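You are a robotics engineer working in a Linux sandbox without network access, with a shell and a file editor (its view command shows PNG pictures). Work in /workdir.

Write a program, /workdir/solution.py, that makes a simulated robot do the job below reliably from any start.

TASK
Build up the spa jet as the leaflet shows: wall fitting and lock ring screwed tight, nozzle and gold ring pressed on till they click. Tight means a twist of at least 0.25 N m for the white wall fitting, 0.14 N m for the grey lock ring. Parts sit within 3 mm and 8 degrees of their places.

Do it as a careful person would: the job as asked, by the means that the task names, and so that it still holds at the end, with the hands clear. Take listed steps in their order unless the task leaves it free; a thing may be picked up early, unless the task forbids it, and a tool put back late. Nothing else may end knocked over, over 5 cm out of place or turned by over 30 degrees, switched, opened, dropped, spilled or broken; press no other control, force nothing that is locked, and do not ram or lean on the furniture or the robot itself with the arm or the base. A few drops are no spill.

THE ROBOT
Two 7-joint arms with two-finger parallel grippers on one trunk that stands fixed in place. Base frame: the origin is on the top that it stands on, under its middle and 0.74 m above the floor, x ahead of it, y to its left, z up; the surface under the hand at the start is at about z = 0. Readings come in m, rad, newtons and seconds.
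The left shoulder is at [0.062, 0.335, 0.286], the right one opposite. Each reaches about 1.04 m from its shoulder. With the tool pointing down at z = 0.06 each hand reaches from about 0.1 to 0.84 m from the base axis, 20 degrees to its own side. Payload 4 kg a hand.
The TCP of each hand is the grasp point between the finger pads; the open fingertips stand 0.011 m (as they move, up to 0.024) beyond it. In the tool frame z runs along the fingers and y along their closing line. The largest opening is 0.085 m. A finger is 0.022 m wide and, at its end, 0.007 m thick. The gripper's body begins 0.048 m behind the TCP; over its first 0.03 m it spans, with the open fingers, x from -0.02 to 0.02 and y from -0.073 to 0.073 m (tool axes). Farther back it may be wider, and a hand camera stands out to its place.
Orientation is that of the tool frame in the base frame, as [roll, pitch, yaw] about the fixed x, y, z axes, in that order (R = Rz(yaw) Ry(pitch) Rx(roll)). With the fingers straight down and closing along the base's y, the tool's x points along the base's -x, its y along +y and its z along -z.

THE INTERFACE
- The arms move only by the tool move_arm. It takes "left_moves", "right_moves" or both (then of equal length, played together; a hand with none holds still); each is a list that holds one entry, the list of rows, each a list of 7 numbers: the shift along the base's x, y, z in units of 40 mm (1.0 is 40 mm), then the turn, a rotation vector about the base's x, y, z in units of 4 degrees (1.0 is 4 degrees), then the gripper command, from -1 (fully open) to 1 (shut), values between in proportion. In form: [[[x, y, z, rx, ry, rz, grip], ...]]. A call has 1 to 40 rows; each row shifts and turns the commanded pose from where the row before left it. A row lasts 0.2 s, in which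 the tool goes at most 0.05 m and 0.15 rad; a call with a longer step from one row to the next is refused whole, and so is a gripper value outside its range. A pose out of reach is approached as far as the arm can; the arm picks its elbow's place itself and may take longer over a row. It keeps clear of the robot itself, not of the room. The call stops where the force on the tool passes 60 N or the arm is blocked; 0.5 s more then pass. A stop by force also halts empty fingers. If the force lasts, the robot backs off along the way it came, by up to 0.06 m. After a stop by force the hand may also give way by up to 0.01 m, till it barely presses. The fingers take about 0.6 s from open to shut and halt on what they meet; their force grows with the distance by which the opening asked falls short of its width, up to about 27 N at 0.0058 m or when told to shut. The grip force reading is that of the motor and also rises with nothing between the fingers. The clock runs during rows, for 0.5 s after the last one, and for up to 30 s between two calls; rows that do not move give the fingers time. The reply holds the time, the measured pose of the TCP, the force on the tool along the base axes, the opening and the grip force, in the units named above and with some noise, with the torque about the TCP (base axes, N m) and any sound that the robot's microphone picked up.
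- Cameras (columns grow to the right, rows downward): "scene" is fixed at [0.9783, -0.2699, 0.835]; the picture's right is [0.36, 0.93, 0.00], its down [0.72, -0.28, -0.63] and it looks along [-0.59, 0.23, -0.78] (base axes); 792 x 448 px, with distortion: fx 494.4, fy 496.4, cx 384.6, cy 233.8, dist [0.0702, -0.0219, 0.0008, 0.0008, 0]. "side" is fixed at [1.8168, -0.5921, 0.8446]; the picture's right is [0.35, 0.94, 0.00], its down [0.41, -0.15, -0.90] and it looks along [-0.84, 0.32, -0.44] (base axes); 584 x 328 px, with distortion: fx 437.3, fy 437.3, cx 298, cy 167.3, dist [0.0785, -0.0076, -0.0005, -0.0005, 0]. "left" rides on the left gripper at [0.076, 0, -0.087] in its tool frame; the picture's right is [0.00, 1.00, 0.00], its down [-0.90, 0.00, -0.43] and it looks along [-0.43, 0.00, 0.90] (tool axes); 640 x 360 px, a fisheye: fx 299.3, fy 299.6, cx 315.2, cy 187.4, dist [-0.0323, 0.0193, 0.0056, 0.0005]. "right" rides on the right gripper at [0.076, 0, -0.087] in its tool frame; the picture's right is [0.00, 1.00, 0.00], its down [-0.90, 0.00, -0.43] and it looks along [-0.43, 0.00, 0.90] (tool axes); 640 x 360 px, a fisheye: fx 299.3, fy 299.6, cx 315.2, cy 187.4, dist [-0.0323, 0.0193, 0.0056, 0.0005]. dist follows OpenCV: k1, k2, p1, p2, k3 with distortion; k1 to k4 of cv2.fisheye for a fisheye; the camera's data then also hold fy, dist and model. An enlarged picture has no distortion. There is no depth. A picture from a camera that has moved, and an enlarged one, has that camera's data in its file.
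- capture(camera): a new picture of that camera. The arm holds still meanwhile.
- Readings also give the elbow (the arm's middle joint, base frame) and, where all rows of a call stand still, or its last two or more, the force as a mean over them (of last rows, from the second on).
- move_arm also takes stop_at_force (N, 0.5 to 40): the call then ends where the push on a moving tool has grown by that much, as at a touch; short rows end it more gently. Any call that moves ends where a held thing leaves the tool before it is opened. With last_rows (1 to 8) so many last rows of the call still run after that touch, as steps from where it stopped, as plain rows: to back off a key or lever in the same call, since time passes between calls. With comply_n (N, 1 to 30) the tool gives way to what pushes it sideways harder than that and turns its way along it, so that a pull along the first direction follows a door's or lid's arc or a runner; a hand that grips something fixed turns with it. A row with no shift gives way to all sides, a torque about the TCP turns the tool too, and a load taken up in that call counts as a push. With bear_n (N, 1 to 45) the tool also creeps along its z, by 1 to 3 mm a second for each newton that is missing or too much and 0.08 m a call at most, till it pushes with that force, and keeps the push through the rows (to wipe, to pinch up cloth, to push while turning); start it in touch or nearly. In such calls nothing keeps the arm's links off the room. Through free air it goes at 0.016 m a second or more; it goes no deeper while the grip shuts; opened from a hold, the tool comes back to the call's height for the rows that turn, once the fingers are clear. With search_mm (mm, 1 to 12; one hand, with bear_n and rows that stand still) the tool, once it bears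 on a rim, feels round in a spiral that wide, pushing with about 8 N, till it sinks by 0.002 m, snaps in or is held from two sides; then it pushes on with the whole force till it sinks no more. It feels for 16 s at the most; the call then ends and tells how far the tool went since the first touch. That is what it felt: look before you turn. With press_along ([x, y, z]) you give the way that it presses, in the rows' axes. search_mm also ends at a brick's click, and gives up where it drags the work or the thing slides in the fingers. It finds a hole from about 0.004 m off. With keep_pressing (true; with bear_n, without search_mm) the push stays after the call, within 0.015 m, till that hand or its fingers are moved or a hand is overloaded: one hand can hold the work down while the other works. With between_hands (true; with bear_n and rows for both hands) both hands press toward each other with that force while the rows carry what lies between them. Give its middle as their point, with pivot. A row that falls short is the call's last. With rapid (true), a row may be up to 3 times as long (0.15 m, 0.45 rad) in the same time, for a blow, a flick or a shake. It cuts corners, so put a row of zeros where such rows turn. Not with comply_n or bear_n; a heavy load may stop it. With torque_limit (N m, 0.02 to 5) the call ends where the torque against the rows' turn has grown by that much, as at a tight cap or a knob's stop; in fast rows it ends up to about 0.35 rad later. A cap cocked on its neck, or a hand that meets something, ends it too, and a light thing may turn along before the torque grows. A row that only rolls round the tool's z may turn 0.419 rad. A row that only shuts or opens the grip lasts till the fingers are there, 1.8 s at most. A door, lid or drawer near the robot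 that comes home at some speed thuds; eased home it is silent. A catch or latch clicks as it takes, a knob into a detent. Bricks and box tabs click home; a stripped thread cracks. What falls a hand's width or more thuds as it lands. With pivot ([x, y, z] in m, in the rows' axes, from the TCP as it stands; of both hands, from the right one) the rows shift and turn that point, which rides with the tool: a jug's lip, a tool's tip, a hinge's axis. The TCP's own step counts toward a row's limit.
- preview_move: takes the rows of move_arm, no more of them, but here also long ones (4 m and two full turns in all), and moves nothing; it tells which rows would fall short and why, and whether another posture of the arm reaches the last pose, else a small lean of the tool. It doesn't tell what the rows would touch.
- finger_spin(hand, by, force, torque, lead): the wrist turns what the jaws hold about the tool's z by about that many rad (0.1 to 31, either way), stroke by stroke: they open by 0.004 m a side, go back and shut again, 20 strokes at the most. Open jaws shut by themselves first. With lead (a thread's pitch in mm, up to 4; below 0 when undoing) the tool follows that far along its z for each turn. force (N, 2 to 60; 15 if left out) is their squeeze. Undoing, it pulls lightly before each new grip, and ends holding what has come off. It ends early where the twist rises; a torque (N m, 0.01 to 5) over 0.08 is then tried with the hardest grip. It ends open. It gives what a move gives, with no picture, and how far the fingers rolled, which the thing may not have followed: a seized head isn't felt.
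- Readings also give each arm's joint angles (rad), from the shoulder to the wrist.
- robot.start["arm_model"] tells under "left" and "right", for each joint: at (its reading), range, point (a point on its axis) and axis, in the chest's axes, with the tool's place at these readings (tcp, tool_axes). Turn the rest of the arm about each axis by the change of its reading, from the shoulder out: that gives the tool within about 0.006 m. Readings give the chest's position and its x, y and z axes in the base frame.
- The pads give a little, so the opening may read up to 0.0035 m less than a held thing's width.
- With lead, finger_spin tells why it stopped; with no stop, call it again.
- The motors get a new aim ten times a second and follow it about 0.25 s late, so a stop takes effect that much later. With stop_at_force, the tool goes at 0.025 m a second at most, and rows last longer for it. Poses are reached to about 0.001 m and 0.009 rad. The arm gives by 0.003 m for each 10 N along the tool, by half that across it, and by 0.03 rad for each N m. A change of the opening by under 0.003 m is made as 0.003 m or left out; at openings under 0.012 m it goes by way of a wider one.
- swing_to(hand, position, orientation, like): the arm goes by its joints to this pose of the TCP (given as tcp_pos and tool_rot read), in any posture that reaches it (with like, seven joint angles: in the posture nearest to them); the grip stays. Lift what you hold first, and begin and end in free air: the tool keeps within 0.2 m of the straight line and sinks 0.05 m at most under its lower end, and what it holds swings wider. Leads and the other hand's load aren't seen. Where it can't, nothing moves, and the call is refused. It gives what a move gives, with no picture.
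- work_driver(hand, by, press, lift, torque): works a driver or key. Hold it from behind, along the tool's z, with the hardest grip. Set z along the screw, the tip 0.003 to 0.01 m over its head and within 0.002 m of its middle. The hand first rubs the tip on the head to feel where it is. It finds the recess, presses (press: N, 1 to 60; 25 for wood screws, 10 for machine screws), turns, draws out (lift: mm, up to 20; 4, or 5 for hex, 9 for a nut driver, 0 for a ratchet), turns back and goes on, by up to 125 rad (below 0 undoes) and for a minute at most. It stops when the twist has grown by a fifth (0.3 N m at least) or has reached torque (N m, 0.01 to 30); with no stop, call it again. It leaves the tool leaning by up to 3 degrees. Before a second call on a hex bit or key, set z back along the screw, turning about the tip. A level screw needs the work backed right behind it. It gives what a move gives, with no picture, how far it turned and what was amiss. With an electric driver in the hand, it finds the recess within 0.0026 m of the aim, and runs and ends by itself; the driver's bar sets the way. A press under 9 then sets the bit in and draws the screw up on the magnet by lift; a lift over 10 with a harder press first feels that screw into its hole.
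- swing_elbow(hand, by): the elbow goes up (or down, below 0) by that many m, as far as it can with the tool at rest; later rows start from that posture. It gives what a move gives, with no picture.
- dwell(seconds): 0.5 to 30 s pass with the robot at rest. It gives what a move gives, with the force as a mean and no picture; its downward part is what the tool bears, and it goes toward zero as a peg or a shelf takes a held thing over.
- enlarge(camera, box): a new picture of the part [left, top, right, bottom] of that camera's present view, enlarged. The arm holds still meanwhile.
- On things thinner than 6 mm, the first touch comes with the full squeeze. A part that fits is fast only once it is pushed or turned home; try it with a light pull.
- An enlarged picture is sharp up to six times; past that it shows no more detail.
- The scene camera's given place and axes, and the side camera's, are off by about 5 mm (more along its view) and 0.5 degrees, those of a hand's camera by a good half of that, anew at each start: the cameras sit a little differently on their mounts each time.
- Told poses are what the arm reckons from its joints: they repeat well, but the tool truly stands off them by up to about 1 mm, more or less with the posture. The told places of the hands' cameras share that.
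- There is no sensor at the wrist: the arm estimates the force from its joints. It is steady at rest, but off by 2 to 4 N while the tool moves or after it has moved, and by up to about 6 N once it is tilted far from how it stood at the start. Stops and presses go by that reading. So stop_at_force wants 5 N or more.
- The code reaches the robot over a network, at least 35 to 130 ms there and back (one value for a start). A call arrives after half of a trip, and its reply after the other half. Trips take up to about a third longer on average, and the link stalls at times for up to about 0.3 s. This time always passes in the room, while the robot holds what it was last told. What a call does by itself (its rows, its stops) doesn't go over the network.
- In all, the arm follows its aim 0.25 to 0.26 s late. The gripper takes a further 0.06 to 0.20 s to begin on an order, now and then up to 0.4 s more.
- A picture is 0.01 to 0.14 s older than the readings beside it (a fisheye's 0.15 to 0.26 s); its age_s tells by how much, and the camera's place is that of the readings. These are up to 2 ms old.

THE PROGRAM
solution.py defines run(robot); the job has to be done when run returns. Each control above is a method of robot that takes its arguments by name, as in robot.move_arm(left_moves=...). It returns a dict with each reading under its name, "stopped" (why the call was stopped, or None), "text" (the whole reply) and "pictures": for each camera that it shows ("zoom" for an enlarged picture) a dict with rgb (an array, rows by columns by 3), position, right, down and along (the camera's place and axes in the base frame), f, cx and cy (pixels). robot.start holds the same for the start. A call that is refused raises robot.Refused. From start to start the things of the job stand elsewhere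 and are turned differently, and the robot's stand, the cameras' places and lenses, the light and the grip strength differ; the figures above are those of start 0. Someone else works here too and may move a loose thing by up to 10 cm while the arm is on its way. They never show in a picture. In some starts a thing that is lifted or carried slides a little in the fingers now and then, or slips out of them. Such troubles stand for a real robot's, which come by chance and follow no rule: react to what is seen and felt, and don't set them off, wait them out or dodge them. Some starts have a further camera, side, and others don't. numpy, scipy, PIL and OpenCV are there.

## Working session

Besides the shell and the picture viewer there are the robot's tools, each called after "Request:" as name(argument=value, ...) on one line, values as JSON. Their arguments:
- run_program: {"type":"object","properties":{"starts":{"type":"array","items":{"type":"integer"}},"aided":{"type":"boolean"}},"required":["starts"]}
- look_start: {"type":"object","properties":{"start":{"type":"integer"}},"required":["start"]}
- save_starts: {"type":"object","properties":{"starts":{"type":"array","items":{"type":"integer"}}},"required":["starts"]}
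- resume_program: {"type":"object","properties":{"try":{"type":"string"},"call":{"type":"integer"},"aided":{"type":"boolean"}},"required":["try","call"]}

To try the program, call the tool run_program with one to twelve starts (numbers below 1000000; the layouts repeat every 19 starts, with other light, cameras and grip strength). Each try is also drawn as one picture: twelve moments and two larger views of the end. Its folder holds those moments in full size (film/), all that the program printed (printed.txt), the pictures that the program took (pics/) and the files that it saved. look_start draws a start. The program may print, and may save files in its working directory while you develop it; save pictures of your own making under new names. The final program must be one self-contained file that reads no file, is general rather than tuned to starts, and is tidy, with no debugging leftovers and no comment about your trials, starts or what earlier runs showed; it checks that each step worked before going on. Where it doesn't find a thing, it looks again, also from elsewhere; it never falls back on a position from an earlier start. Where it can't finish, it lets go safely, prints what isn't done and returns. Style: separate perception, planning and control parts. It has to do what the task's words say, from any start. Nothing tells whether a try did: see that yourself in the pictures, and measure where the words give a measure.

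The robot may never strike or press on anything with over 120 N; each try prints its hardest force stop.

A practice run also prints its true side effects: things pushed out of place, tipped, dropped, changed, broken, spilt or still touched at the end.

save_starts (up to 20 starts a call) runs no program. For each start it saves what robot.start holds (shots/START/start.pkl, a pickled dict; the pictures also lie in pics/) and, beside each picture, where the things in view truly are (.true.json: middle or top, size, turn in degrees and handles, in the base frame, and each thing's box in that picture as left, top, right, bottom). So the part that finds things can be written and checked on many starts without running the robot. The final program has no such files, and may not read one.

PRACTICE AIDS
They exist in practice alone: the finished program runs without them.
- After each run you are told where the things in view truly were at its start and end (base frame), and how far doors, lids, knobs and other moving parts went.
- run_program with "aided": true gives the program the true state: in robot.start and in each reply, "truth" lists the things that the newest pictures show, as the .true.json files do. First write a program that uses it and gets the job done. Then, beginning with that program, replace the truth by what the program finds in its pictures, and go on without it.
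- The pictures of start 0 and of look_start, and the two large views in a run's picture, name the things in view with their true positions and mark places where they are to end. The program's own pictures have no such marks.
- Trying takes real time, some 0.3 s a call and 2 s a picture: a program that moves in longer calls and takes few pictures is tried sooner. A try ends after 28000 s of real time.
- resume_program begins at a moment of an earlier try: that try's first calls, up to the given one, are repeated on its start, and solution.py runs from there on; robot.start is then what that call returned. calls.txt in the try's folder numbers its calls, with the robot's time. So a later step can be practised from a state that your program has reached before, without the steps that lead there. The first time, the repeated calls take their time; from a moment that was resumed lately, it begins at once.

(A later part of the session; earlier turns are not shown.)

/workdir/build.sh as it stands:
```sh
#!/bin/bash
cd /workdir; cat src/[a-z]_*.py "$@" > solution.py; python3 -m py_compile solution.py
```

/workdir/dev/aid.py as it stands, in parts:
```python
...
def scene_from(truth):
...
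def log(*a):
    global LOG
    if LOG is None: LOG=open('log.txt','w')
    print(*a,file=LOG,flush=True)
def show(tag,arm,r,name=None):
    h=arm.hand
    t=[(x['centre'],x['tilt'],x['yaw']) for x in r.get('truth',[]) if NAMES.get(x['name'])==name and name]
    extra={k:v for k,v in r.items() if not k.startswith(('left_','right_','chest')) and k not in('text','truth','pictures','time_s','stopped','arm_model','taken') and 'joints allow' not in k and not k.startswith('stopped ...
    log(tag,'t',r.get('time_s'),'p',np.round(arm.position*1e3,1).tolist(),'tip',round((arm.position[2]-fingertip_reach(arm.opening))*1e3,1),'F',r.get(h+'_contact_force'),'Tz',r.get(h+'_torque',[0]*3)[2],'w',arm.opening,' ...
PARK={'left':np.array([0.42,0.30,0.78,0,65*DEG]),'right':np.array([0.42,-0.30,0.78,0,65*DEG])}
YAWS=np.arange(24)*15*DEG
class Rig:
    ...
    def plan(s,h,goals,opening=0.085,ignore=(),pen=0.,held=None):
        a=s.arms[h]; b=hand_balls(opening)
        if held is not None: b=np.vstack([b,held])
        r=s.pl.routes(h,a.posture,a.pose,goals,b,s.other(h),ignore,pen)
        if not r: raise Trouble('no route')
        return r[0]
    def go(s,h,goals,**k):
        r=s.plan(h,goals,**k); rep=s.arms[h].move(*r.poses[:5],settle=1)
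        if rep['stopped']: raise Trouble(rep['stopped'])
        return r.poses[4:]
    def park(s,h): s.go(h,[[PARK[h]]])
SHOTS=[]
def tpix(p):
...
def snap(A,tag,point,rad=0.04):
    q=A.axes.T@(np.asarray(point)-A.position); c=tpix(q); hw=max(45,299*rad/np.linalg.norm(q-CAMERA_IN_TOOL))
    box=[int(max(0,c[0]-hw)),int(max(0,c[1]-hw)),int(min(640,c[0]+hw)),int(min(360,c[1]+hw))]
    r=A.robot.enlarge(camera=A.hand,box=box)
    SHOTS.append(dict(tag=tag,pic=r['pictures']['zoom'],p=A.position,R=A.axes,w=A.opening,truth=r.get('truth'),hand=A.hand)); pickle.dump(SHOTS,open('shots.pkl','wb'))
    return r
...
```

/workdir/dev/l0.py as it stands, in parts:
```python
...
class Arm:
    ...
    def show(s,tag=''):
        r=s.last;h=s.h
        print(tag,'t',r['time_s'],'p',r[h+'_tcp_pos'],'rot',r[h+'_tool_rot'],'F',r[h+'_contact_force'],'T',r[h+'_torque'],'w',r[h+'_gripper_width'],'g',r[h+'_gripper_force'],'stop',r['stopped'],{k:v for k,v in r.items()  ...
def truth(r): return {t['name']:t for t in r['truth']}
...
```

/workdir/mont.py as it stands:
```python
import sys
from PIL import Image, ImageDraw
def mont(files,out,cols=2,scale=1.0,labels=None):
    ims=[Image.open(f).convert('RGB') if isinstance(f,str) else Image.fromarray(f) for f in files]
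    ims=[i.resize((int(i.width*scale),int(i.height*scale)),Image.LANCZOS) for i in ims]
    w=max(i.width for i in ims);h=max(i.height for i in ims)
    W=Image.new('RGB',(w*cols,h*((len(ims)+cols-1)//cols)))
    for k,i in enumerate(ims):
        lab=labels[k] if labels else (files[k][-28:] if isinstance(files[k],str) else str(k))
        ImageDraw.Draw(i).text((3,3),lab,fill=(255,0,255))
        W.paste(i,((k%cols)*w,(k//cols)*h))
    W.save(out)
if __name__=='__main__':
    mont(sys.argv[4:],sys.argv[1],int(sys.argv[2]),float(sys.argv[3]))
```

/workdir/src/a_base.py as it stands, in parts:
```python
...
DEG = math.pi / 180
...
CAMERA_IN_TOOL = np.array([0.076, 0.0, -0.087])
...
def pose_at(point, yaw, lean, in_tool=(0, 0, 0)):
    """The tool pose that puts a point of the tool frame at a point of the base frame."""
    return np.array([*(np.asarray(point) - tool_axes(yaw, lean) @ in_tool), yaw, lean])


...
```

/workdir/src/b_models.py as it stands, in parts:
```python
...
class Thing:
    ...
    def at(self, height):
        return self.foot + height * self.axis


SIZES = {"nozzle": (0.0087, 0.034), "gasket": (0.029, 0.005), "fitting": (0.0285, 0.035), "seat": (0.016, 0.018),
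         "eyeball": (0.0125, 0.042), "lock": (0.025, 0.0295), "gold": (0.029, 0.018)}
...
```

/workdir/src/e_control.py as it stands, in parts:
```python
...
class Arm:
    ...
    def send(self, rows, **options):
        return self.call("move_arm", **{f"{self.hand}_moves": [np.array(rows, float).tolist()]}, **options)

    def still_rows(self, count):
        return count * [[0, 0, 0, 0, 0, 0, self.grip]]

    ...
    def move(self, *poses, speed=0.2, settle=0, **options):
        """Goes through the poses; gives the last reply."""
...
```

Request:
run_program(starts=[0], aided=true)

```text
start 0: the program ran to its end; ended at 77 s after 56 calls; force stops 2, the hardest at 65 N; side effects: jet nozzle is still touched; picture: runs/009_start0/film.png
truly, at the start (base frame, m): black gasket middle [0.157, -0.121, 0.011], turned 10.0 degrees; red ball seat middle [0.501, -0.16, 0.009], turned -139.0 degrees; silver eyeball middle [0.382, -0.119, 0.021], turned 43.0 degrees; blue nozzle middle [0.396, 0.126, 0.009], turned -115.0 degrees; white wall fitting middle [0.156, 0.074, 0.018], turned -98.0 degrees; grey lock ring middle [0.631, 0.025, 0.015], turned 102.0 degrees; gold face ring middle [0.726, -0.006, 0.009], turned 83.0 degrees; spa jet leaflet middle [0.498, 0.283, 0.133], turned 6.0 degrees; jet parts block middle [0.26, -0.016, 0.008], turned 0.0 degrees
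truly, at the end (base frame, m): black gasket middle [0.157, -0.121, 0.011], turned 10.0 degrees; red ball seat middle [0.501, -0.16, 0.009], turned -139.0 degrees; silver eyeball middle [0.382, -0.119, 0.021], turned 43.0 degrees; blue nozzle middle [0.455, -0.006, 0.14], turned -51.0 degrees; white wall fitting middle [0.156, 0.074, 0.018], turned -98.0 degrees; grey lock ring middle [0.631, 0.025, 0.015], turned 102.0 degrees; gold face ring middle [0.726, -0.006, 0.009], turned 83.0 degrees; jet parts block middle [0.26, -0.016, 0.008], turned 0.0 degrees; spa jet leaflet middle [0.498, 0.283, 0.133], turned 6.0 degrees; gasket rest middle [0.157, -0.121, 0.004], turned 10.0 degrees
```

```bash
cd /workdir; cat > sh.py <<'EOF'
import pickle,sys,glob
from mont import mont
d=sorted(glob.glob('runs/'+sys.argv[1]+'*'))[0]; S=pickle.load(open(d+'/shots.pkl','rb'))
if len(sys.argv)>4: S=[S[int(i)] for i in sys.argv[4].split(',')]
mont([s['pic']['rgb'][::-1,::-1].copy() for s in S],'v/a.png',int(sys.argv[2]),float(sys.argv[3]),[s['tag'] for s in S])
EOF
sed -i "s/'arm_model') and 'joints allow' not in k}/'arm_model','taken') and 'joints allow' not in k and not k.startswith('stopped')}/; s/r\['stopped'\] or ''/(r['stopped'] or '')[:75]/" dev/aid.py
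cat runs/009*/log.txt | cut -c1-330; python3 sh.py 009 6 0.4
```

```text
   exact 2 [ 0.6 -0.3 -0.1] [0.37 0.11] -0.09
grip t 16.8 p [397.9, 128.3, 26.0] tip 1.7 F [-1.3, -1.0, -0.2] Tz 0.16 w 0.0168 g 27.0   [([0.397, 0.126, 0.009], 90, 158.0)]
down t 24.6 p [599.8, -170.2, 25.9] tip 1.6 F [-0.4, 0.1, 1.0] Tz 0.1 w 0.0168 g 26.8 stopped in row 4 (right hand): the force on the tool changed by as much as was asked; the commanded pose now lies on the row's line, as far along as the tool got {'stopped in row 4 (right hand)': "the force on the tool changed by as much as was
Thing(name='nozzle', foot=array([ 0.59670331, -0.18399741,  0.008     ]), axis=array([1.74524064e-02, 9.99847695e-01, 6.12323400e-17]))
[[ 0.59800921 -0.10918221  0.06188295 -4.72984227 -0.78539816]
 [ 0.59739218 -0.14453216  0.02652761 -4.72984227 -0.78539816]]
   exact 2 [-0.1  0.2 -0.2] [ 0.21 -0.09] -0.02
grip t 37.2 p [597.4, -144.3, 26.5] tip 2.2 F [3.5, -1.5, 0.9] Tz -0.09 w 0.0048 g 24.2   [([0.595, -0.169, 0.008], 98, 113.0)]
[[ 0.60010986 -0.18856355  0.0696737   1.57079633  0.78539816]
 [ 0.60010986 -0.18856355  0.0396737   1.57079633  0.78539816]]
held t None p [600.1, -188.7, 69.9] tip 45.7 F None Tz 0 w 0.0 g None  {'3.57 times; it has an f, cx and cy of its own': ''} [([0.593, -0.177, 0.008], 98, -102.0)]
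down t 44.8 p [600.8, -188.6, 40.6] tip 16.4 F [-2.6, 0.5, 1.9] Tz -0.34 w 0.0 g 21.9 stopped in row 4 (right hand): the force on the tool changed by as much as was asked; the commanded pose now lies on the row's line, as far along as the tool got {'stopped in row 4 (right hand)': "the force on the tool changed by as much as was
[ 0.60010986 -0.18856355  0.0396737   1.57079633  0.78539816]
open t 46.0 p [599.8, -188.1, 40.5] tip 17.1 F [-2.4, 1.0, -0.5] Tz -0.23 w 0.0319 g 0.1   [([0.593, -0.177, 0.008], 98, -102.0)]
stood t None p [600.1, -224.1, 75.8] tip 52.4 F None Tz 0 w 0.0319 g None  {'4.66 times; it has an f, cx and cy of its own': ''} [([0.593, -0.177, 0.008], 98, -102.0)]
   exact 2 [-0.1  0.4  1.6] [-0.3   0.11] -0.61
grip t 56.2 p [590.2, -184.6, 35.4] tip 11.4 F [0.4, -1.5, 13.2] Tz 0.06 w 0.024 g 26.8   [([0.595, -0.176, 0.009], 76, -57.0)]
   exact 2 [ 0.9  2.  17.4] [-0.04  1.03] -1.41
touch t 66.8 p [451.8, -14.3, 122.1] tip 98.1 F [0.6, 0.3, 3.0] Tz 0.08 w 0.0235 g 26.7 stopped in row 4 (right hand): the force on the tool changed by as much as was asked; the commanded pose now lies on the row's line, as far along as the tool got {'stops so far': '2, the hardest at 65 N', 'stopped in row 4 (right hand)': "the
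foot 0.0867
bear12 t 69.0 p [451.6, -14.2, 121.9] tip 97.9 F [-1.5, -2.7, 12.7] Tz 0.06 w 0.0235 g 26.6  {'stops so far': '2, the hardest at 65 N'} [([0.456, -0.006, 0.095], 77, -55.0)]
foot 0.0865
bear20 t 71.2 p [451.6, -14.1, 121.7] tip 97.7 F [-3.4, -4.1, 19.6] Tz 0.05 w 0.0235 g 26.5  {'stops so far': '2, the hardest at 65 N'} [([0.456, -0.005, 0.095], 77, -56.0)]
foot 0.0863
bear28 t 73.5 p [451.5, -13.9, 121.5] tip 97.5 F [-5.9, -5.1, 28.5] Tz 0.04 w 0.0235 g 26.7  {'stops so far': '2, the hardest at 65 N'} [([0.457, -0.005, 0.095], 78, -57.0)]
foot 0.0861
open t 75.4 p [451.3, -14.2, 121.8] tip 97.8 F [0.2, 0.3, 1.6] Tz 0.02 w 0.0235 g 16.0  {'stops so far': '2, the hardest at 65 N'} [([0.456, -0.006, 0.095], 77, -56.0)]
end t None p [450.5, -14.1, 167.2] tip 143.2 F None Tz 0 w 0.0235 g None  {'4.64 times; it has an f, cx and cy of its own': ''} [([0.455, -0.006, 0.14], 75, -51.0)]
```

View /workdir/v/a.png

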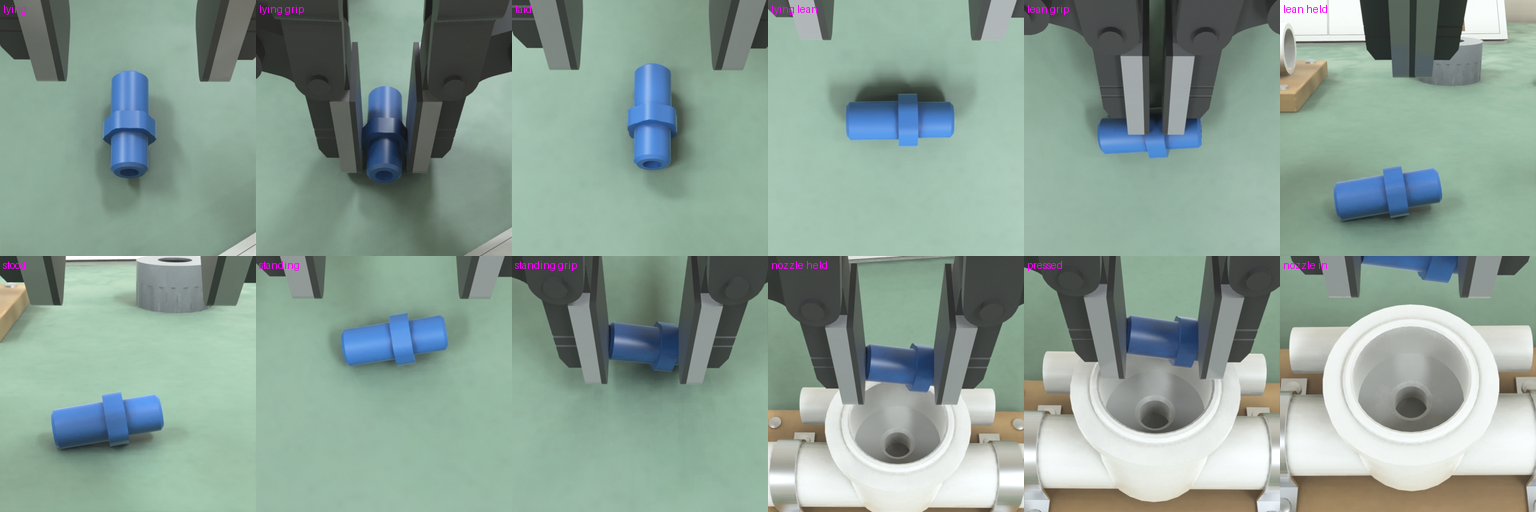

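```bash
cd /workdir; cat > dev/e7.py <<'EOF'
def run(robot):
    sc=scene_from(robot.start['truth']); rig=Rig(robot,sc); D=dict(start=robot.start,survey=[],cal=[],hover=[])
    rig.park('right')
    for h,s in (('left',1),('right',-1)):
        A=rig.arms[h]
        for xs,lean,z in (((0.2,0.24,0.28),-20*DEG,0.47),((0.5,0.45,0.4),5*DEG,0.5)):
            G=[[pose_at([x,y*s,z],0,lean,CAMERA_IN_TOOL)] for x in xs for y in (0.14,0.08,0)]
            try:
                rig.go(h,G,pen=np.arange(len(G))*0.3); A.send(A.still_rows(1))
                D['survey'].append(dict(pic=robot.capture(camera=h)['pictures'][h],hand=h,q=dict(A.readings))); log(h,np.round(A.pose,2))
            except Trouble as e: log('survey',h,xs,e)
        top=np.array([*sc.body[:2],0.084])
        for yaw,d in ((0,0.075),(90,0.04),(180,0.075)):
            rig.go(h,[[pose_at(top,s*yaw*DEG,0,[0,0,d])]]); A.send(A.still_rows(1)); snap(A,'cal',top,0.042); D['cal'].append(SHOTS.pop())
        for n,t in list(sc.things.items()):
            if 'done'+n in D: continue
            G=[];pen=[]; top=t.at(SIZES[n][1]/2); top[2]*=2
            for lean in (0,-20,20,-35,35,-50):
                for y in YAWS[::2]: G.append([pose_at(top,y,lean*DEG,[0,0,0.07])]); pen.append(abs(lean)*0.1)
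            try: r=rig.plan(h,G,pen=np.array(pen))
            except Trouble as e: log(h,n,e); continue
            if h=='left' and (r.cost>2.5 or top[1]<-0.05 and r.cost>1.0): continue
            log(h,n,round(r.cost,2),np.round(r.poses[-1],2)); A.move(*r.poses,settle=2); rr=snap(A,n,top,0.045); D['hover'].append(SHOTS.pop()); D['done'+n]=1
            if n in('eyeball','gasket','gold'): D.setdefault('wide',[]).append(dict(pic=robot.capture(camera=h)['pictures'][h],hand=h,q=dict(A.readings)))
        rig.park(h)
    D['survey'].append(dict(pic=robot.capture(camera='scene')['pictures']['scene'],hand=None,q=dict(A.readings)))
    pickle.dump(D,open('data.pkl','wb'))
EOF
sed -i "s/; pickle.dump(SHOTS,open('shots.pkl','wb'))/; KEEP and pickle.dump(SHOTS,open('shots.pkl','wb'))/; s/^SHOTS=\[\]/SHOTS=[]; KEEP=True/" dev/aid.py; sed -i '1i KEEP=False' dev/e7.py
./build.sh dev/aid.py dev/e7.py; df -h /workdir | tail -1
```

```text
/dev/vda        252G  1.7G   80G   3% /
```

Request:
run_program(starts=[19,1,9,16,18,7], aided=true)

```text
start 19: the program crashed; ended at 50 s after 33 calls; force stops 0; side effects: none; picture: runs/010_start19/film.png
truly, at the start (base frame, m): black gasket middle [0.157, -0.121, 0.011], turned 10.0 degrees; red ball seat middle [0.501, -0.16, 0.009], turned -139.0 degrees; silver eyeball middle [0.382, -0.119, 0.021], turned 43.0 degrees; blue nozzle middle [0.396, 0.126, 0.009], turned -115.0 degrees; white wall fitting middle [0.156, 0.074, 0.018], turned -98.0 degrees; grey lock ring middle [0.631, 0.025, 0.015], turned 102.0 degrees; gold face ring middle [0.726, -0.006, 0.009], turned 83.0 degrees; spa jet leaflet middle [0.498, 0.283, 0.133], turned 6.0 degrees; jet parts block middle [0.26, -0.016, 0.008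], turned 0.0 degrees; gasket rest middle [0.157, -0.121, 0.004], turned 10.0 degrees
truly, at the end (base frame, m): black gasket middle [0.157, -0.121, 0.011], turned 10.0 degrees; red ball seat middle [0.501, -0.16, 0.009], turned -139.0 degrees; silver eyeball middle [0.382, -0.119, 0.021], turned 43.0 degrees; blue nozzle middle [0.396, 0.126, 0.009], turned -115.0 degrees; white wall fitting middle [0.156, 0.074, 0.018], turned -98.0 degrees; grey lock ring middle [0.631, 0.025, 0.015], turned 102.0 degrees; gold face ring middle [0.726, -0.006, 0.009], turned 83.0 degrees; spa jet leaflet middle [0.498, 0.283, 0.133], turned 6.0 degrees
Traceback (most recent call last):
  File "solution.py", line 529, in run
    rig.park(h)
    ~~~~~~~~^^^
  File "solution.py", line 486, in park
    def park(s,h): s.go(h,[[PARK[h]]])
                   ~~~~^^^^^^^^^^^^^^^
  File "solution.py", line 483, in go
    r=s.plan(h,goals,**k); rep=s.arms[h].move(*r.poses[:5],settle=1)
  File "solution.py", line 480, in plan
    if not r: raise Trouble('no route')
              ^^^^^^^^^^^^^^^^^^^^^^^^^
<run_path>.Trouble: no route

start 1: the program crashed; ended at 0 s after 0 calls; force stops 0; side effects: none; picture: runs/010_start1/film.png
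truly, at the start (base frame, m): black gasket middle [0.144, 0.258, 0.011], turned -96.0 degrees; red ball seat middle [0.396, 0.116, 0.009], turned 67.0 degrees; silver eyeball middle [0.241, -0.136, 0.021], turned -42.0 degrees; blue nozzle middle [0.462, 0.298, 0.009], turned -80.0 degrees; white wall fitting middle [0.339, 0.299, 0.018], turned 74.0 degrees; grey lock ring middle [0.311, -0.198, 0.015], turned 19.0 degrees; gold face ring middle [0.06, -0.217, 0.009], turned 84.0 degrees; spa jet leaflet middle [0.577, 0.01, 0.133], turned -103.0 degrees; jet parts block middle [0.284, 0.19, 0.008], turned -90.0 degrees; gasket rest middle [0.144, 0.258, 0.004], turned -96.0 degrees
truly, at the end (base frame, m): black gasket middle [0.144, 0.258, 0.011], turned -96.0 degrees; red ball seat middle [0.396, 0.116, 0.009], turned 67.0 degrees; silver eyeball middle [0.241, -0.136, 0.021], turned -42.0 degrees; blue nozzle middle [0.462, 0.298, 0.009], turned -80.0 degrees; white wall fitting middle [0.339, 0.299, 0.018], turned 74.0 degrees; grey lock ring middle [0.311, -0.198, 0.015], turned 19.0 degrees; gold face ring middle [0.06, -0.217, 0.009], turned 84.0 degrees; spa jet leaflet middle [0.577, 0.01, 0.133], turned -103.0 degrees; jet parts block middle [0.284, 0.19, 0.008], turned -90.0 degrees; gasket rest middle [0.144, 0.258, 0.004], turned -96.0 degrees
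Traceback (most recent call last):
  File "solution.py", line 507, in run
    rig.park('right')
    ~~~~~~~~^^^^^^^^^
  File "solution.py", line 486, in park
    def park(s,h): s.go(h,[[PARK[h]]])
                   ~~~~^^^^^^^^^^^^^^^
  File "solution.py", line 483, in go
    r=s.plan(h,goals,**k); rep=s.arms[h].move(*r.poses[:5],settle=1)
  File "solution.py", line 480, in plan
    if not r: raise Trouble('no route')
              ^^^^^^^^^^^^^^^^^^^^^^^^^
<run_path>.Trouble: no route

start 9: the program crashed; ended at 42 s after 28 calls; force stops 0; side effects: none; picture: runs/010_start9/film.png
truly, at the start (base frame, m): black gasket middle [0.157, -0.123, 0.011], turned 23.0 degrees; red ball seat middle [0.825, -0.123, 0.009], turned 10.0 degrees; silver eyeball middle [0.229, -0.12, 0.012], turned -109.0 degrees; blue nozzle middle [0.332, -0.017, 0.009], turned 160.0 degrees; white wall fitting middle [0.326, -0.161, 0.018], turned -47.0 degrees; grey lock ring middle [0.522, -0.189, 0.015], turned -79.0 degrees; gold face ring middle [0.681, -0.073, 0.009], turned 143.0 degrees; spa jet leaflet middle [0.414, 0.239, 0.133], turned 5.0 degrees; jet parts block middle [0.26, -0.016, 0.008], turned 0.0 degrees; gasket rest middle [0.157, -0.123, 0.004], turned 23.0 degrees
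truly, at the end (base frame, m): black gasket middle [0.157, -0.123, 0.011], turned 23.0 degrees; red ball seat middle [0.825, -0.123, 0.009], turned 10.0 degrees; silver eyeball middle [0.229, -0.12, 0.012], turned -109.0 degrees; blue nozzle middle [0.332, -0.017, 0.009], turned 160.0 degrees; white wall fitting middle [0.326, -0.161, 0.018], turned -47.0 degrees; grey lock ring middle [0.522, -0.189, 0.015], turned -79.0 degrees; gold face ring middle [0.681, -0.073, 0.009], turned 143.0 degrees; jet parts block middle [0.26, -0.016, 0.008], turned 0.0 degrees; gasket rest middle [0.157, -0.123, 0.004], turned 23.0 degrees; spa jet leaflet middle [0.414, 0.239, 0.133], turned 5.0 degrees
Traceback (most recent call last):
  File "solution.py", line 529, in run
    rig.park(h)
    ~~~~~~~~^^^
  File "solution.py", line 486, in park
    def park(s,h): s.go(h,[[PARK[h]]])
                   ~~~~^^^^^^^^^^^^^^^
  File "solution.py", line 483, in go
    r=s.plan(h,goals,**k); rep=s.arms[h].move(*r.poses[:5],settle=1)
  File "solution.py", line 480, in plan
    if not r: raise Trouble('no route')
              ^^^^^^^^^^^^^^^^^^^^^^^^^
<run_path>.Trouble: no route

start 16: the program crashed; ended at 19 s after 8 calls; force stops 0; side effects: none; picture: runs/010_start16/film.png
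truly, at the start (base frame, m): black gasket middle [0.28, -0.003, 0.011], turned -5.0 degrees; red ball seat middle [0.978, 0.06, 0.009], turned 103.0 degrees; silver eyeball middle [0.299, -0.178, 0.021], turned 68.0 degrees; blue nozzle middle [0.623, 0.071, 0.009], turned -107.0 degrees; white wall fitting middle [0.568, -0.191, 0.018], turned 1.0 degrees; grey lock ring middle [0.51, 0.077, 0.015], turned 45.0 degrees; gold face ring middle [0.906, 0.044, 0.009], turned 164.0 degrees; spa jet leaflet middle [0.611, 0.239, 0.133], turned 2.0 degrees; jet parts block middle [0.41, -0.016, 0.008], turned 0.0 degrees; gasket rest middle [0.28, -0.003, 0.004], turned -5.0 degrees
truly, at the end (base frame, m): black gasket middle [0.28, -0.003, 0.011], turned -5.0 degrees; red ball seat middle [0.978, 0.06, 0.009], turned 103.0 degrees; silver eyeball middle [0.299, -0.178, 0.021], turned 68.0 degrees; blue nozzle middle [0.623, 0.071, 0.009], turned -107.0 degrees; white wall fitting middle [0.568, -0.191, 0.018], turned 1.0 degrees; grey lock ring middle [0.51, 0.077, 0.015], turned 45.0 degrees; gold face ring middle [0.906, 0.044, 0.009], turned 164.0 degrees; spa jet leaflet middle [0.611, 0.239, 0.133], turned 2.0 degrees
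Traceback (most recent call last):
  File "solution.py", line 518, in run
    rig.go(h,[[pose_at(top,s*yaw*DEG,0,[0,0,d])]]); A.send(A.still_rows(1)); snap(A,'cal',top,0.042); D['cal'].append(SHOTS.pop())
    ~~~~~~^^^^^^^^^^^^^^^^^^^^^^^^^^^^^^^^^^^^^^^^
  File "solution.py", line 483, in go
    r=s.plan(h,goals,**k); rep=s.arms[h].move(*r.poses[:5],settle=1)
  File "solution.py", line 480, in plan
    if not r: raise Trouble('no route')
              ^^^^^^^^^^^^^^^^^^^^^^^^^
<run_path>.Trouble: no route

start 18: the program ran to its end; ended at 118 s after 52 calls; force stops 0; side effects: none; picture: runs/010_start18/film.png
truly, at the start (base frame, m): black gasket middle [0.204, 0.366, 0.011], turned -108.0 degrees; red ball seat middle [0.042, -0.148, 0.009], turned -141.0 degrees; silver eyeball middle [0.316, 0.318, 0.021], turned 78.0 degrees; blue nozzle middle [0.314, -0.051, 0.009], turned -31.0 degrees; white wall fitting middle [0.059, 0.121, 0.018], turned 58.0 degrees; grey lock ring middle [0.287, -0.118, 0.015], turned 102.0 degrees; gold face ring middle [0.204, -0.363, 0.009], turned 169.0 degrees; spa jet leaflet middle [0.514, -0.044, 0.133], turned -100.0 degrees; jet parts block middle [0.234, 0.24, 0.008], turned -90.0 degrees; gasket rest middle [0.204, 0.366, 0.004], turned -108.0 degrees
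truly, at the end (base frame, m): black gasket middle [0.204, 0.366, 0.011], turned -108.0 degrees; red ball seat middle [0.042, -0.148, 0.009], turned -141.0 degrees; silver eyeball middle [0.316, 0.318, 0.021], turned 78.0 degrees; blue nozzle middle [0.314, -0.051, 0.009], turned -31.0 degrees; white wall fitting middle [0.059, 0.121, 0.018], turned 58.0 degrees; grey lock ring middle [0.287, -0.118, 0.015], turned 102.0 degrees; gold face ring middle [0.204, -0.363, 0.009], turned 169.0 degrees

start 7: the program crashed; ended at 0 s after 0 calls; force stops 0; side effects: none; picture: runs/010_start7/film.png
truly, at the start (base frame, m): black gasket middle [0.188, 0.25, 0.011], turned -96.0 degrees; red ball seat middle [0.417, -0.184, 0.009], turned -149.0 degrees; silver eyeball middle [0.232, 0.022, 0.021], turned -128.0 degrees; blue nozzle middle [0.409, 0.209, 0.009], turned -102.0 degrees; white wall fitting middle [0.589, 0.252, 0.018], turned 167.0 degrees; grey lock ring middle [0.452, 0.019, 0.015], turned 127.0 degrees; gold face ring middle [0.187, -0.216, 0.009], turned 126.0 degrees; spa jet leaflet middle [0.628, -0.106, 0.133], turned -92.0 degrees; jet parts block middle [0.334, 0.14, 0.008], turned -90.0 degrees; gasket rest middle [0.188, 0.25, 0.004], turned -96.0 degrees
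truly, at the end (base frame, m): black gasket middle [0.188, 0.25, 0.011], turned -96.0 degrees; red ball seat middle [0.417, -0.184, 0.009], turned -149.0 degrees; silver eyeball middle [0.232, 0.022, 0.021], turned -128.0 degrees; blue nozzle middle [0.409, 0.209, 0.009], turned -102.0 degrees; white wall fitting middle [0.589, 0.252, 0.018], turned 167.0 degrees; grey lock ring middle [0.452, 0.019, 0.015], turned 127.0 degrees; gold face ring middle [0.187, -0.216, 0.009], turned 126.0 degrees; spa jet leaflet middle [0.628, -0.106, 0.133], turned -92.0 degrees; jet parts block middle [0.334, 0.14, 0.008], turned -90.0 degrees; gasket rest middle [0.188, 0.25, 0.004], turned -96.0 degrees
Traceback (most recent call last):
  File "solution.py", line 507, in run
    rig.park('right')
    ~~~~~~~~^^^^^^^^^
  File "solution.py", line 486, in park
    def park(s,h): s.go(h,[[PARK[h]]])
                   ~~~~^^^^^^^^^^^^^^^
  File "solution.py", line 483, in go
    r=s.plan(h,goals,**k); rep=s.arms[h].move(*r.poses[:5],settle=1)
  File "solution.py", line 480, in plan
    if not r: raise Trouble('no route')
              ^^^^^^^^^^^^^^^^^^^^^^^^^
<run_path>.Trouble: no route
```

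```bash
cd /workdir; for f in runs/010*/log.txt; do echo $f; cat $f | tr -s ' ' | tr '\n' '|' | cut -c1-900; echo; done
```

```text
runs/010_start16/log.txt
left [ 0.24 0.14 0.36 -0. -0.35]|left [0.58 0.14 0.42 0. 0.08]|

runs/010_start18/log.txt
left [ 0.24 0.14 0.36 -0. -0.35]|left [0.58 0.14 0.42 0. 0.09]|left seat 0.65 [ 0.04 -0.15 0.09 0.52 0. ]|left eyeball 1.0 [0.32 0.32 0.11 0.52 0. ]|left nozzle 0.69 [ 0.31 -0.05 0.09 0.52 0. ]|left lock 0.05 [ 0.29 -0.12 0.1 0.52 0. ]|right [ 0.24 -0.14 0.36 -0. -0.35]|right [ 0.58 -0.14 0.42 0. 0.09]|right gasket 2.28 [0.22 0.35 0.09 2.62 0.35]|right fitting 0.76 [0.06 0.12 0.11 5.24 0. ]|right gold 3.1 [ 0.23 -0.36 0.08 -3.14 0.35]|

runs/010_start19/log.txt
left [ 0.24 0.14 0.36 -0. -0.34]|left [0.58 0.14 0.42 0. 0.08]|left gasket 0.23 [ 0.16 -0.12 0.09 -3.14 0. ]|left seat 0.21 [ 0.5 -0.16 0.09 -3.14 0. ]|left eyeball 0.09 [ 0.38 -0.12 0.11 -3.14 0. ]|left nozzle 0.16 [ 0.4 0.13 0.09 -3.14 0. ]|left fitting 0.75 [ 0.16 0.07 0.11 -3.14 0. ]|left lock 0.93 [ 0.63 0.02 0.1 -5.76 0. ]|left gold 2.08 [ 0.71 -0.02 0.08 0.52 0.35]|

runs/010_start9/log.txt
left [ 0.24 0.14 0.36 -0. -0.35]|left [0.58 0.14 0.42 0. 0.09]|left gasket 0.23 [ 0.16 -0.12 0.09 3.14 0. ]|left eyeball 0.04 [ 0.23 -0.12 0.09 3.14 0. ]|left nozzle 0.09 [ 0.33 -0.02 0.09 3.14 0. ]|left fitting 0.1 [ 0.33 -0.16 0.11 3.14 0. ]|left lock 0.65 [ 0.52 -0.19 0.1 3.14 0. ]|
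```

```bash
cd /workdir && ls -la . src dev && cat build.sh && cat src/a_base.py src/b_models.py
```

```text
.:
total 80
drwxr-xr-x 10 agent agent  4096 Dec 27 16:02 .
drwxr-xr-x 22 root  root   4096 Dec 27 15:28 ..
drwxr-xr-x  2 agent agent  4096 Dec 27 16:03 __pycache__
-rwxr-xr-x  1 agent agent    98 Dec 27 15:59 build.sh
drwxr-xr-x  2 agent agent  4096 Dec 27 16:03 dev
-rw-r--r--  1 agent agent   742 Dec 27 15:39 mont.py
drwxr-xr-x  2 agent agent  4096 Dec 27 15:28 pics
drwxr-xr-x 16 agent agent  4096 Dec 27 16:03 runs
-rw-r--r--  1 agent agent   322 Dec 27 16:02 sh.py
drwxr-xr-x 33 agent agent  4096 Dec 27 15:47 shots
-rw-r--r--  1 agent agent 27055 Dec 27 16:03 solution.py
drwxr-xr-x  2 agent agent  4096 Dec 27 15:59 src
drwxr-xr-x  3 agent agent  4096 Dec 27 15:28 start0
drwxr-xr-x  2 agent agent  4096 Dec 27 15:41 v

dev:
total 80
drwxr-xr-x  2 agent agent 4096 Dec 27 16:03 .
drwxr-xr-x 10 agent agent 4096 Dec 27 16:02 ..
-rw-r--r--  1 agent agent 3905 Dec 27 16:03 aid.py
-rw-r--r--  1 agent agent  176 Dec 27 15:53 cal0.npy
-rw-r--r--  1 agent agent  826 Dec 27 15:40 e1.py
-rw-r--r--  1 agent agent 1312 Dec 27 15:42 e2.py
-rw-r--r--  1 agent agent 1614 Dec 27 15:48 e3.py
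-rw-r--r--  1 agent agent 1324 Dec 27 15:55 e4.py
-rw-r--r--  1 agent agent  842 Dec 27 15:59 e5.py
-rw-r--r--  1 agent agent 3116 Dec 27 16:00 e6.py
-rw-r--r--  1 agent agent 1908 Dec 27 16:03 e7.py
-rw-r--r--  1 agent agent 1090 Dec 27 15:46 geo.py
-rw-r--r--  1 agent agent 2455 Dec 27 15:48 kin0.py
-rw-r--r--  1 agent agent 4942 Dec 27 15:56 l0.py
-rw-r--r--  1 agent agent 2487 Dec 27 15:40 lib0.py
-rw-r--r--  1 agent agent 3351 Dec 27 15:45 meas.py
-rw-r--r--  1 agent agent 1384 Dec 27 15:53 meas2.py
-rw-r--r--  1 agent agent  375 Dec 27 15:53 meas3.py
-rw-r--r--  1 agent agent  366 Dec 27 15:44 vw.py

src:
total 32
drwxr-xr-x  2 agent agent  4096 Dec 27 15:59 .
drwxr-xr-x 10 agent agent  4096 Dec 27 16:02 ..
-rw-r--r--  1 agent agent  2252 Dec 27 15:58 a_base.py
-rw-r--r--  1 agent agent  3726 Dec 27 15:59 b_models.py
-rw-r--r--  1 agent agent 12053 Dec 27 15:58 d_planning.py
-rw-r--r--  1 agent agent  3211 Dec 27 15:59 e_control.py
#!/bin/bash
cd /workdir; cat src/[a-z]_*.py "$@" > solution.py; python3 -m py_compile solution.py
"""Builds up the spa jet: nozzle, gasket, wall fitting, ball seat, eyeball, lock ring, gold ring.

The file has five parts: the models of things and tool, perception, planning, control, and the job.
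Lengths are in metres and angles in radians, in the robot's base frame unless a name says otherwise.
A tool pose is (x, y, z, yaw, lean): the jaws' closing line is always level, yaw is the heading of
the hand's camera, and lean tips the fingers from straight down toward that heading.
"""
import math
from dataclasses import dataclass, field

import cv2
import numpy as np
from scipy.optimize import least_squares
from scipy.spatial.transform import Rotation

MM = 0.001
DEG = math.pi / 180
UP = np.array([0.0, 0.0, 1.0])
HANDS = ("left", "right")

FULL_OPENING = 0.085
PAD_HALF_WIDTH = 0.011
CAMERA_IN_TOOL = np.array([0.076, 0.0, -0.087])
CAMERA_TILT = 25.5 * DEG


class Trouble(Exception):
    """A step did not work out."""


def unit(vector):
    return np.asarray(vector, float) / np.linalg.norm(vector)


def heading(angle):
    return np.array([math.cos(angle), math.sin(angle), 0.0])


def wrap(angle):
    return (angle + math.pi) % (2 * math.pi) - math.pi


def turn(rotation_vector):
    return Rotation.from_rotvec(rotation_vector).as_matrix()


def tool_axes(yaw, lean):
    """The tool's x, y and z as the columns of a matrix (or of many, for arrays of angles)."""
    cy, sy, cl, sl = np.broadcast_arrays(np.cos(yaw), np.sin(yaw), np.cos(lean), np.sin(lean))
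    x = np.stack([-cy * cl, -sy * cl, -sl], -1)
    y = np.stack([-sy, cy, 0 * cy], -1)
    z = np.stack([cy * sl, sy * sl, -cl], -1)
    return np.stack([x, y, z], -1)


def pose_at(point, yaw, lean, in_tool=(0, 0, 0)):
    """The tool pose that puts a point of the tool frame at a point of the base frame."""
    return np.array([*(np.asarray(point) - tool_axes(yaw, lean) @ in_tool), yaw, lean])


def shifted(pose, shift):
    return np.array([*(pose[:3] + shift), *pose[3:]])


def backed_off(pose, distance):
    return shifted(pose, -distance * tool_axes(*pose[3:])[:, 2])


def fingertip_reach(opening):
    """How far the fingertips stand beyond the TCP: they swing forward as the jaws close."""
    return math.sqrt(0.057 ** 2 - (opening / 2 - 0.0052) ** 2) - 0.0326


# ======================================================================================
# Models of the things
# ======================================================================================

@dataclass
class Thing:
    """Where a part is: the middle of its foot, and the direction from its foot to its top."""
    name: str
    foot: np.ndarray
    axis: np.ndarray = field(default_factory=UP.copy)

    def at(self, height):
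        return self.foot + height * self.axis


SIZES = {"nozzle": (0.0087, 0.034), "gasket": (0.029, 0.005), "fitting": (0.0285, 0.035), "seat": (0.016, 0.018),
         "eyeball": (0.0125, 0.042), "lock": (0.025, 0.0295), "gold": (0.029, 0.018)}


def gap_to_box(balls, place, half_length, half_width, height):
    x, y, yaw = place
    dx, dy = balls[..., 0] - x, balls[..., 1] - y
    sides = np.stack([np.abs(dx * math.cos(yaw) + dy * math.sin(yaw)) - half_length,
                      np.abs(dy * math.cos(yaw) - dx * math.sin(yaw)) - half_width, balls[..., 2] - height])
    return np.linalg.norm(np.maximum(sides, 0), axis=0) + np.minimum(sides.max(0), 0) - balls[..., 3]


def gap_to_cylinder(balls, centre, radius, height):
    sides = np.stack([np.hypot(balls[..., 0] - centre[0], balls[..., 1] - centre[1]) - radius, balls[..., 2] - height])
    return np.linalg.norm(np.maximum(sides, 0), axis=0) + np.minimum(sides.max(0), 0) - balls[..., 3]


class Scene:
    """What is known of the table. Places are (x, y, yaw); the leaflet's yaw points to its back."""

    def __init__(self):
        self.body = self.block = self.rest = self.leaflet = self.wall = None
        self.stack_top = 0.087
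        self.things = {}

    def room_to_walls(self, balls):
        room = np.full(balls.shape[:-1], 1.0)
        if self.wall is not None:
            room = (self.wall[:2] - balls[..., :2]) @ heading(self.wall[2])[:2] - balls[..., 3] - 0.015
        if self.leaflet is not None:
            offset = balls[..., :2] - self.leaflet[:2]
            back, along = offset @ heading(self.leaflet[2])[:2], offset @ heading(self.leaflet[2] + math.pi / 2)[:2]
            z = balls[..., 2]
            section = np.maximum.reduce([0.495 * z - 0.869 * (back + 0.096), back - 0.096, z - 0.265])
            sides = np.stack([section, np.abs(along) - 0.21])
            wedge = np.linalg.norm(np.maximum(sides, 0), axis=0) + np.minimum(sides.max(0), 0)
            room = np.minimum(room, wedge - balls[..., 3] - 0.012)
        return room

    def room(self, balls, ignore=()):
        """Room that each ball has to spare beside the safety margins; below 0 it is too close."""
        gaps = [self.room_to_walls(balls)]
        if self.body is not None:
            gaps += [gap_to_box(balls, self.body, 0.09, 0.05, 0.014) - 0.003,
                     gap_to_box(balls, self.body, 0.075, 0.042, 0.06) - 0.004]
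            if "stack" not in ignore:
                gaps.append(gap_to_cylinder(balls, self.body, 0.03, self.stack_top) - 0.006)
        if self.block is not None and "block" not in ignore:
            gaps.append(gap_to_box(balls, self.block, 0.07, 0.03, 0.015) - 0.003)
        if self.rest is not None and "gasket" not in ignore:
            gaps.append(gap_to_box(balls, self.rest, 0.04, 0.018, 0.008) - 0.004)
        for name, thing in self.things.items():
            if name not in ignore:
                radius, height = SIZES[name]
                middle, lying = thing.at(height / 2), math.sqrt(max(0.0, 1 - thing.axis[2] ** 2))
                top = middle[2] + height / 2 * abs(thing.axis[2]) + radius * lying
                gaps.append(gap_to_cylinder(balls, middle, math.hypot(radius, lying * height / 2), top) - 0.004)
        return np.minimum.reduce(gaps)
```

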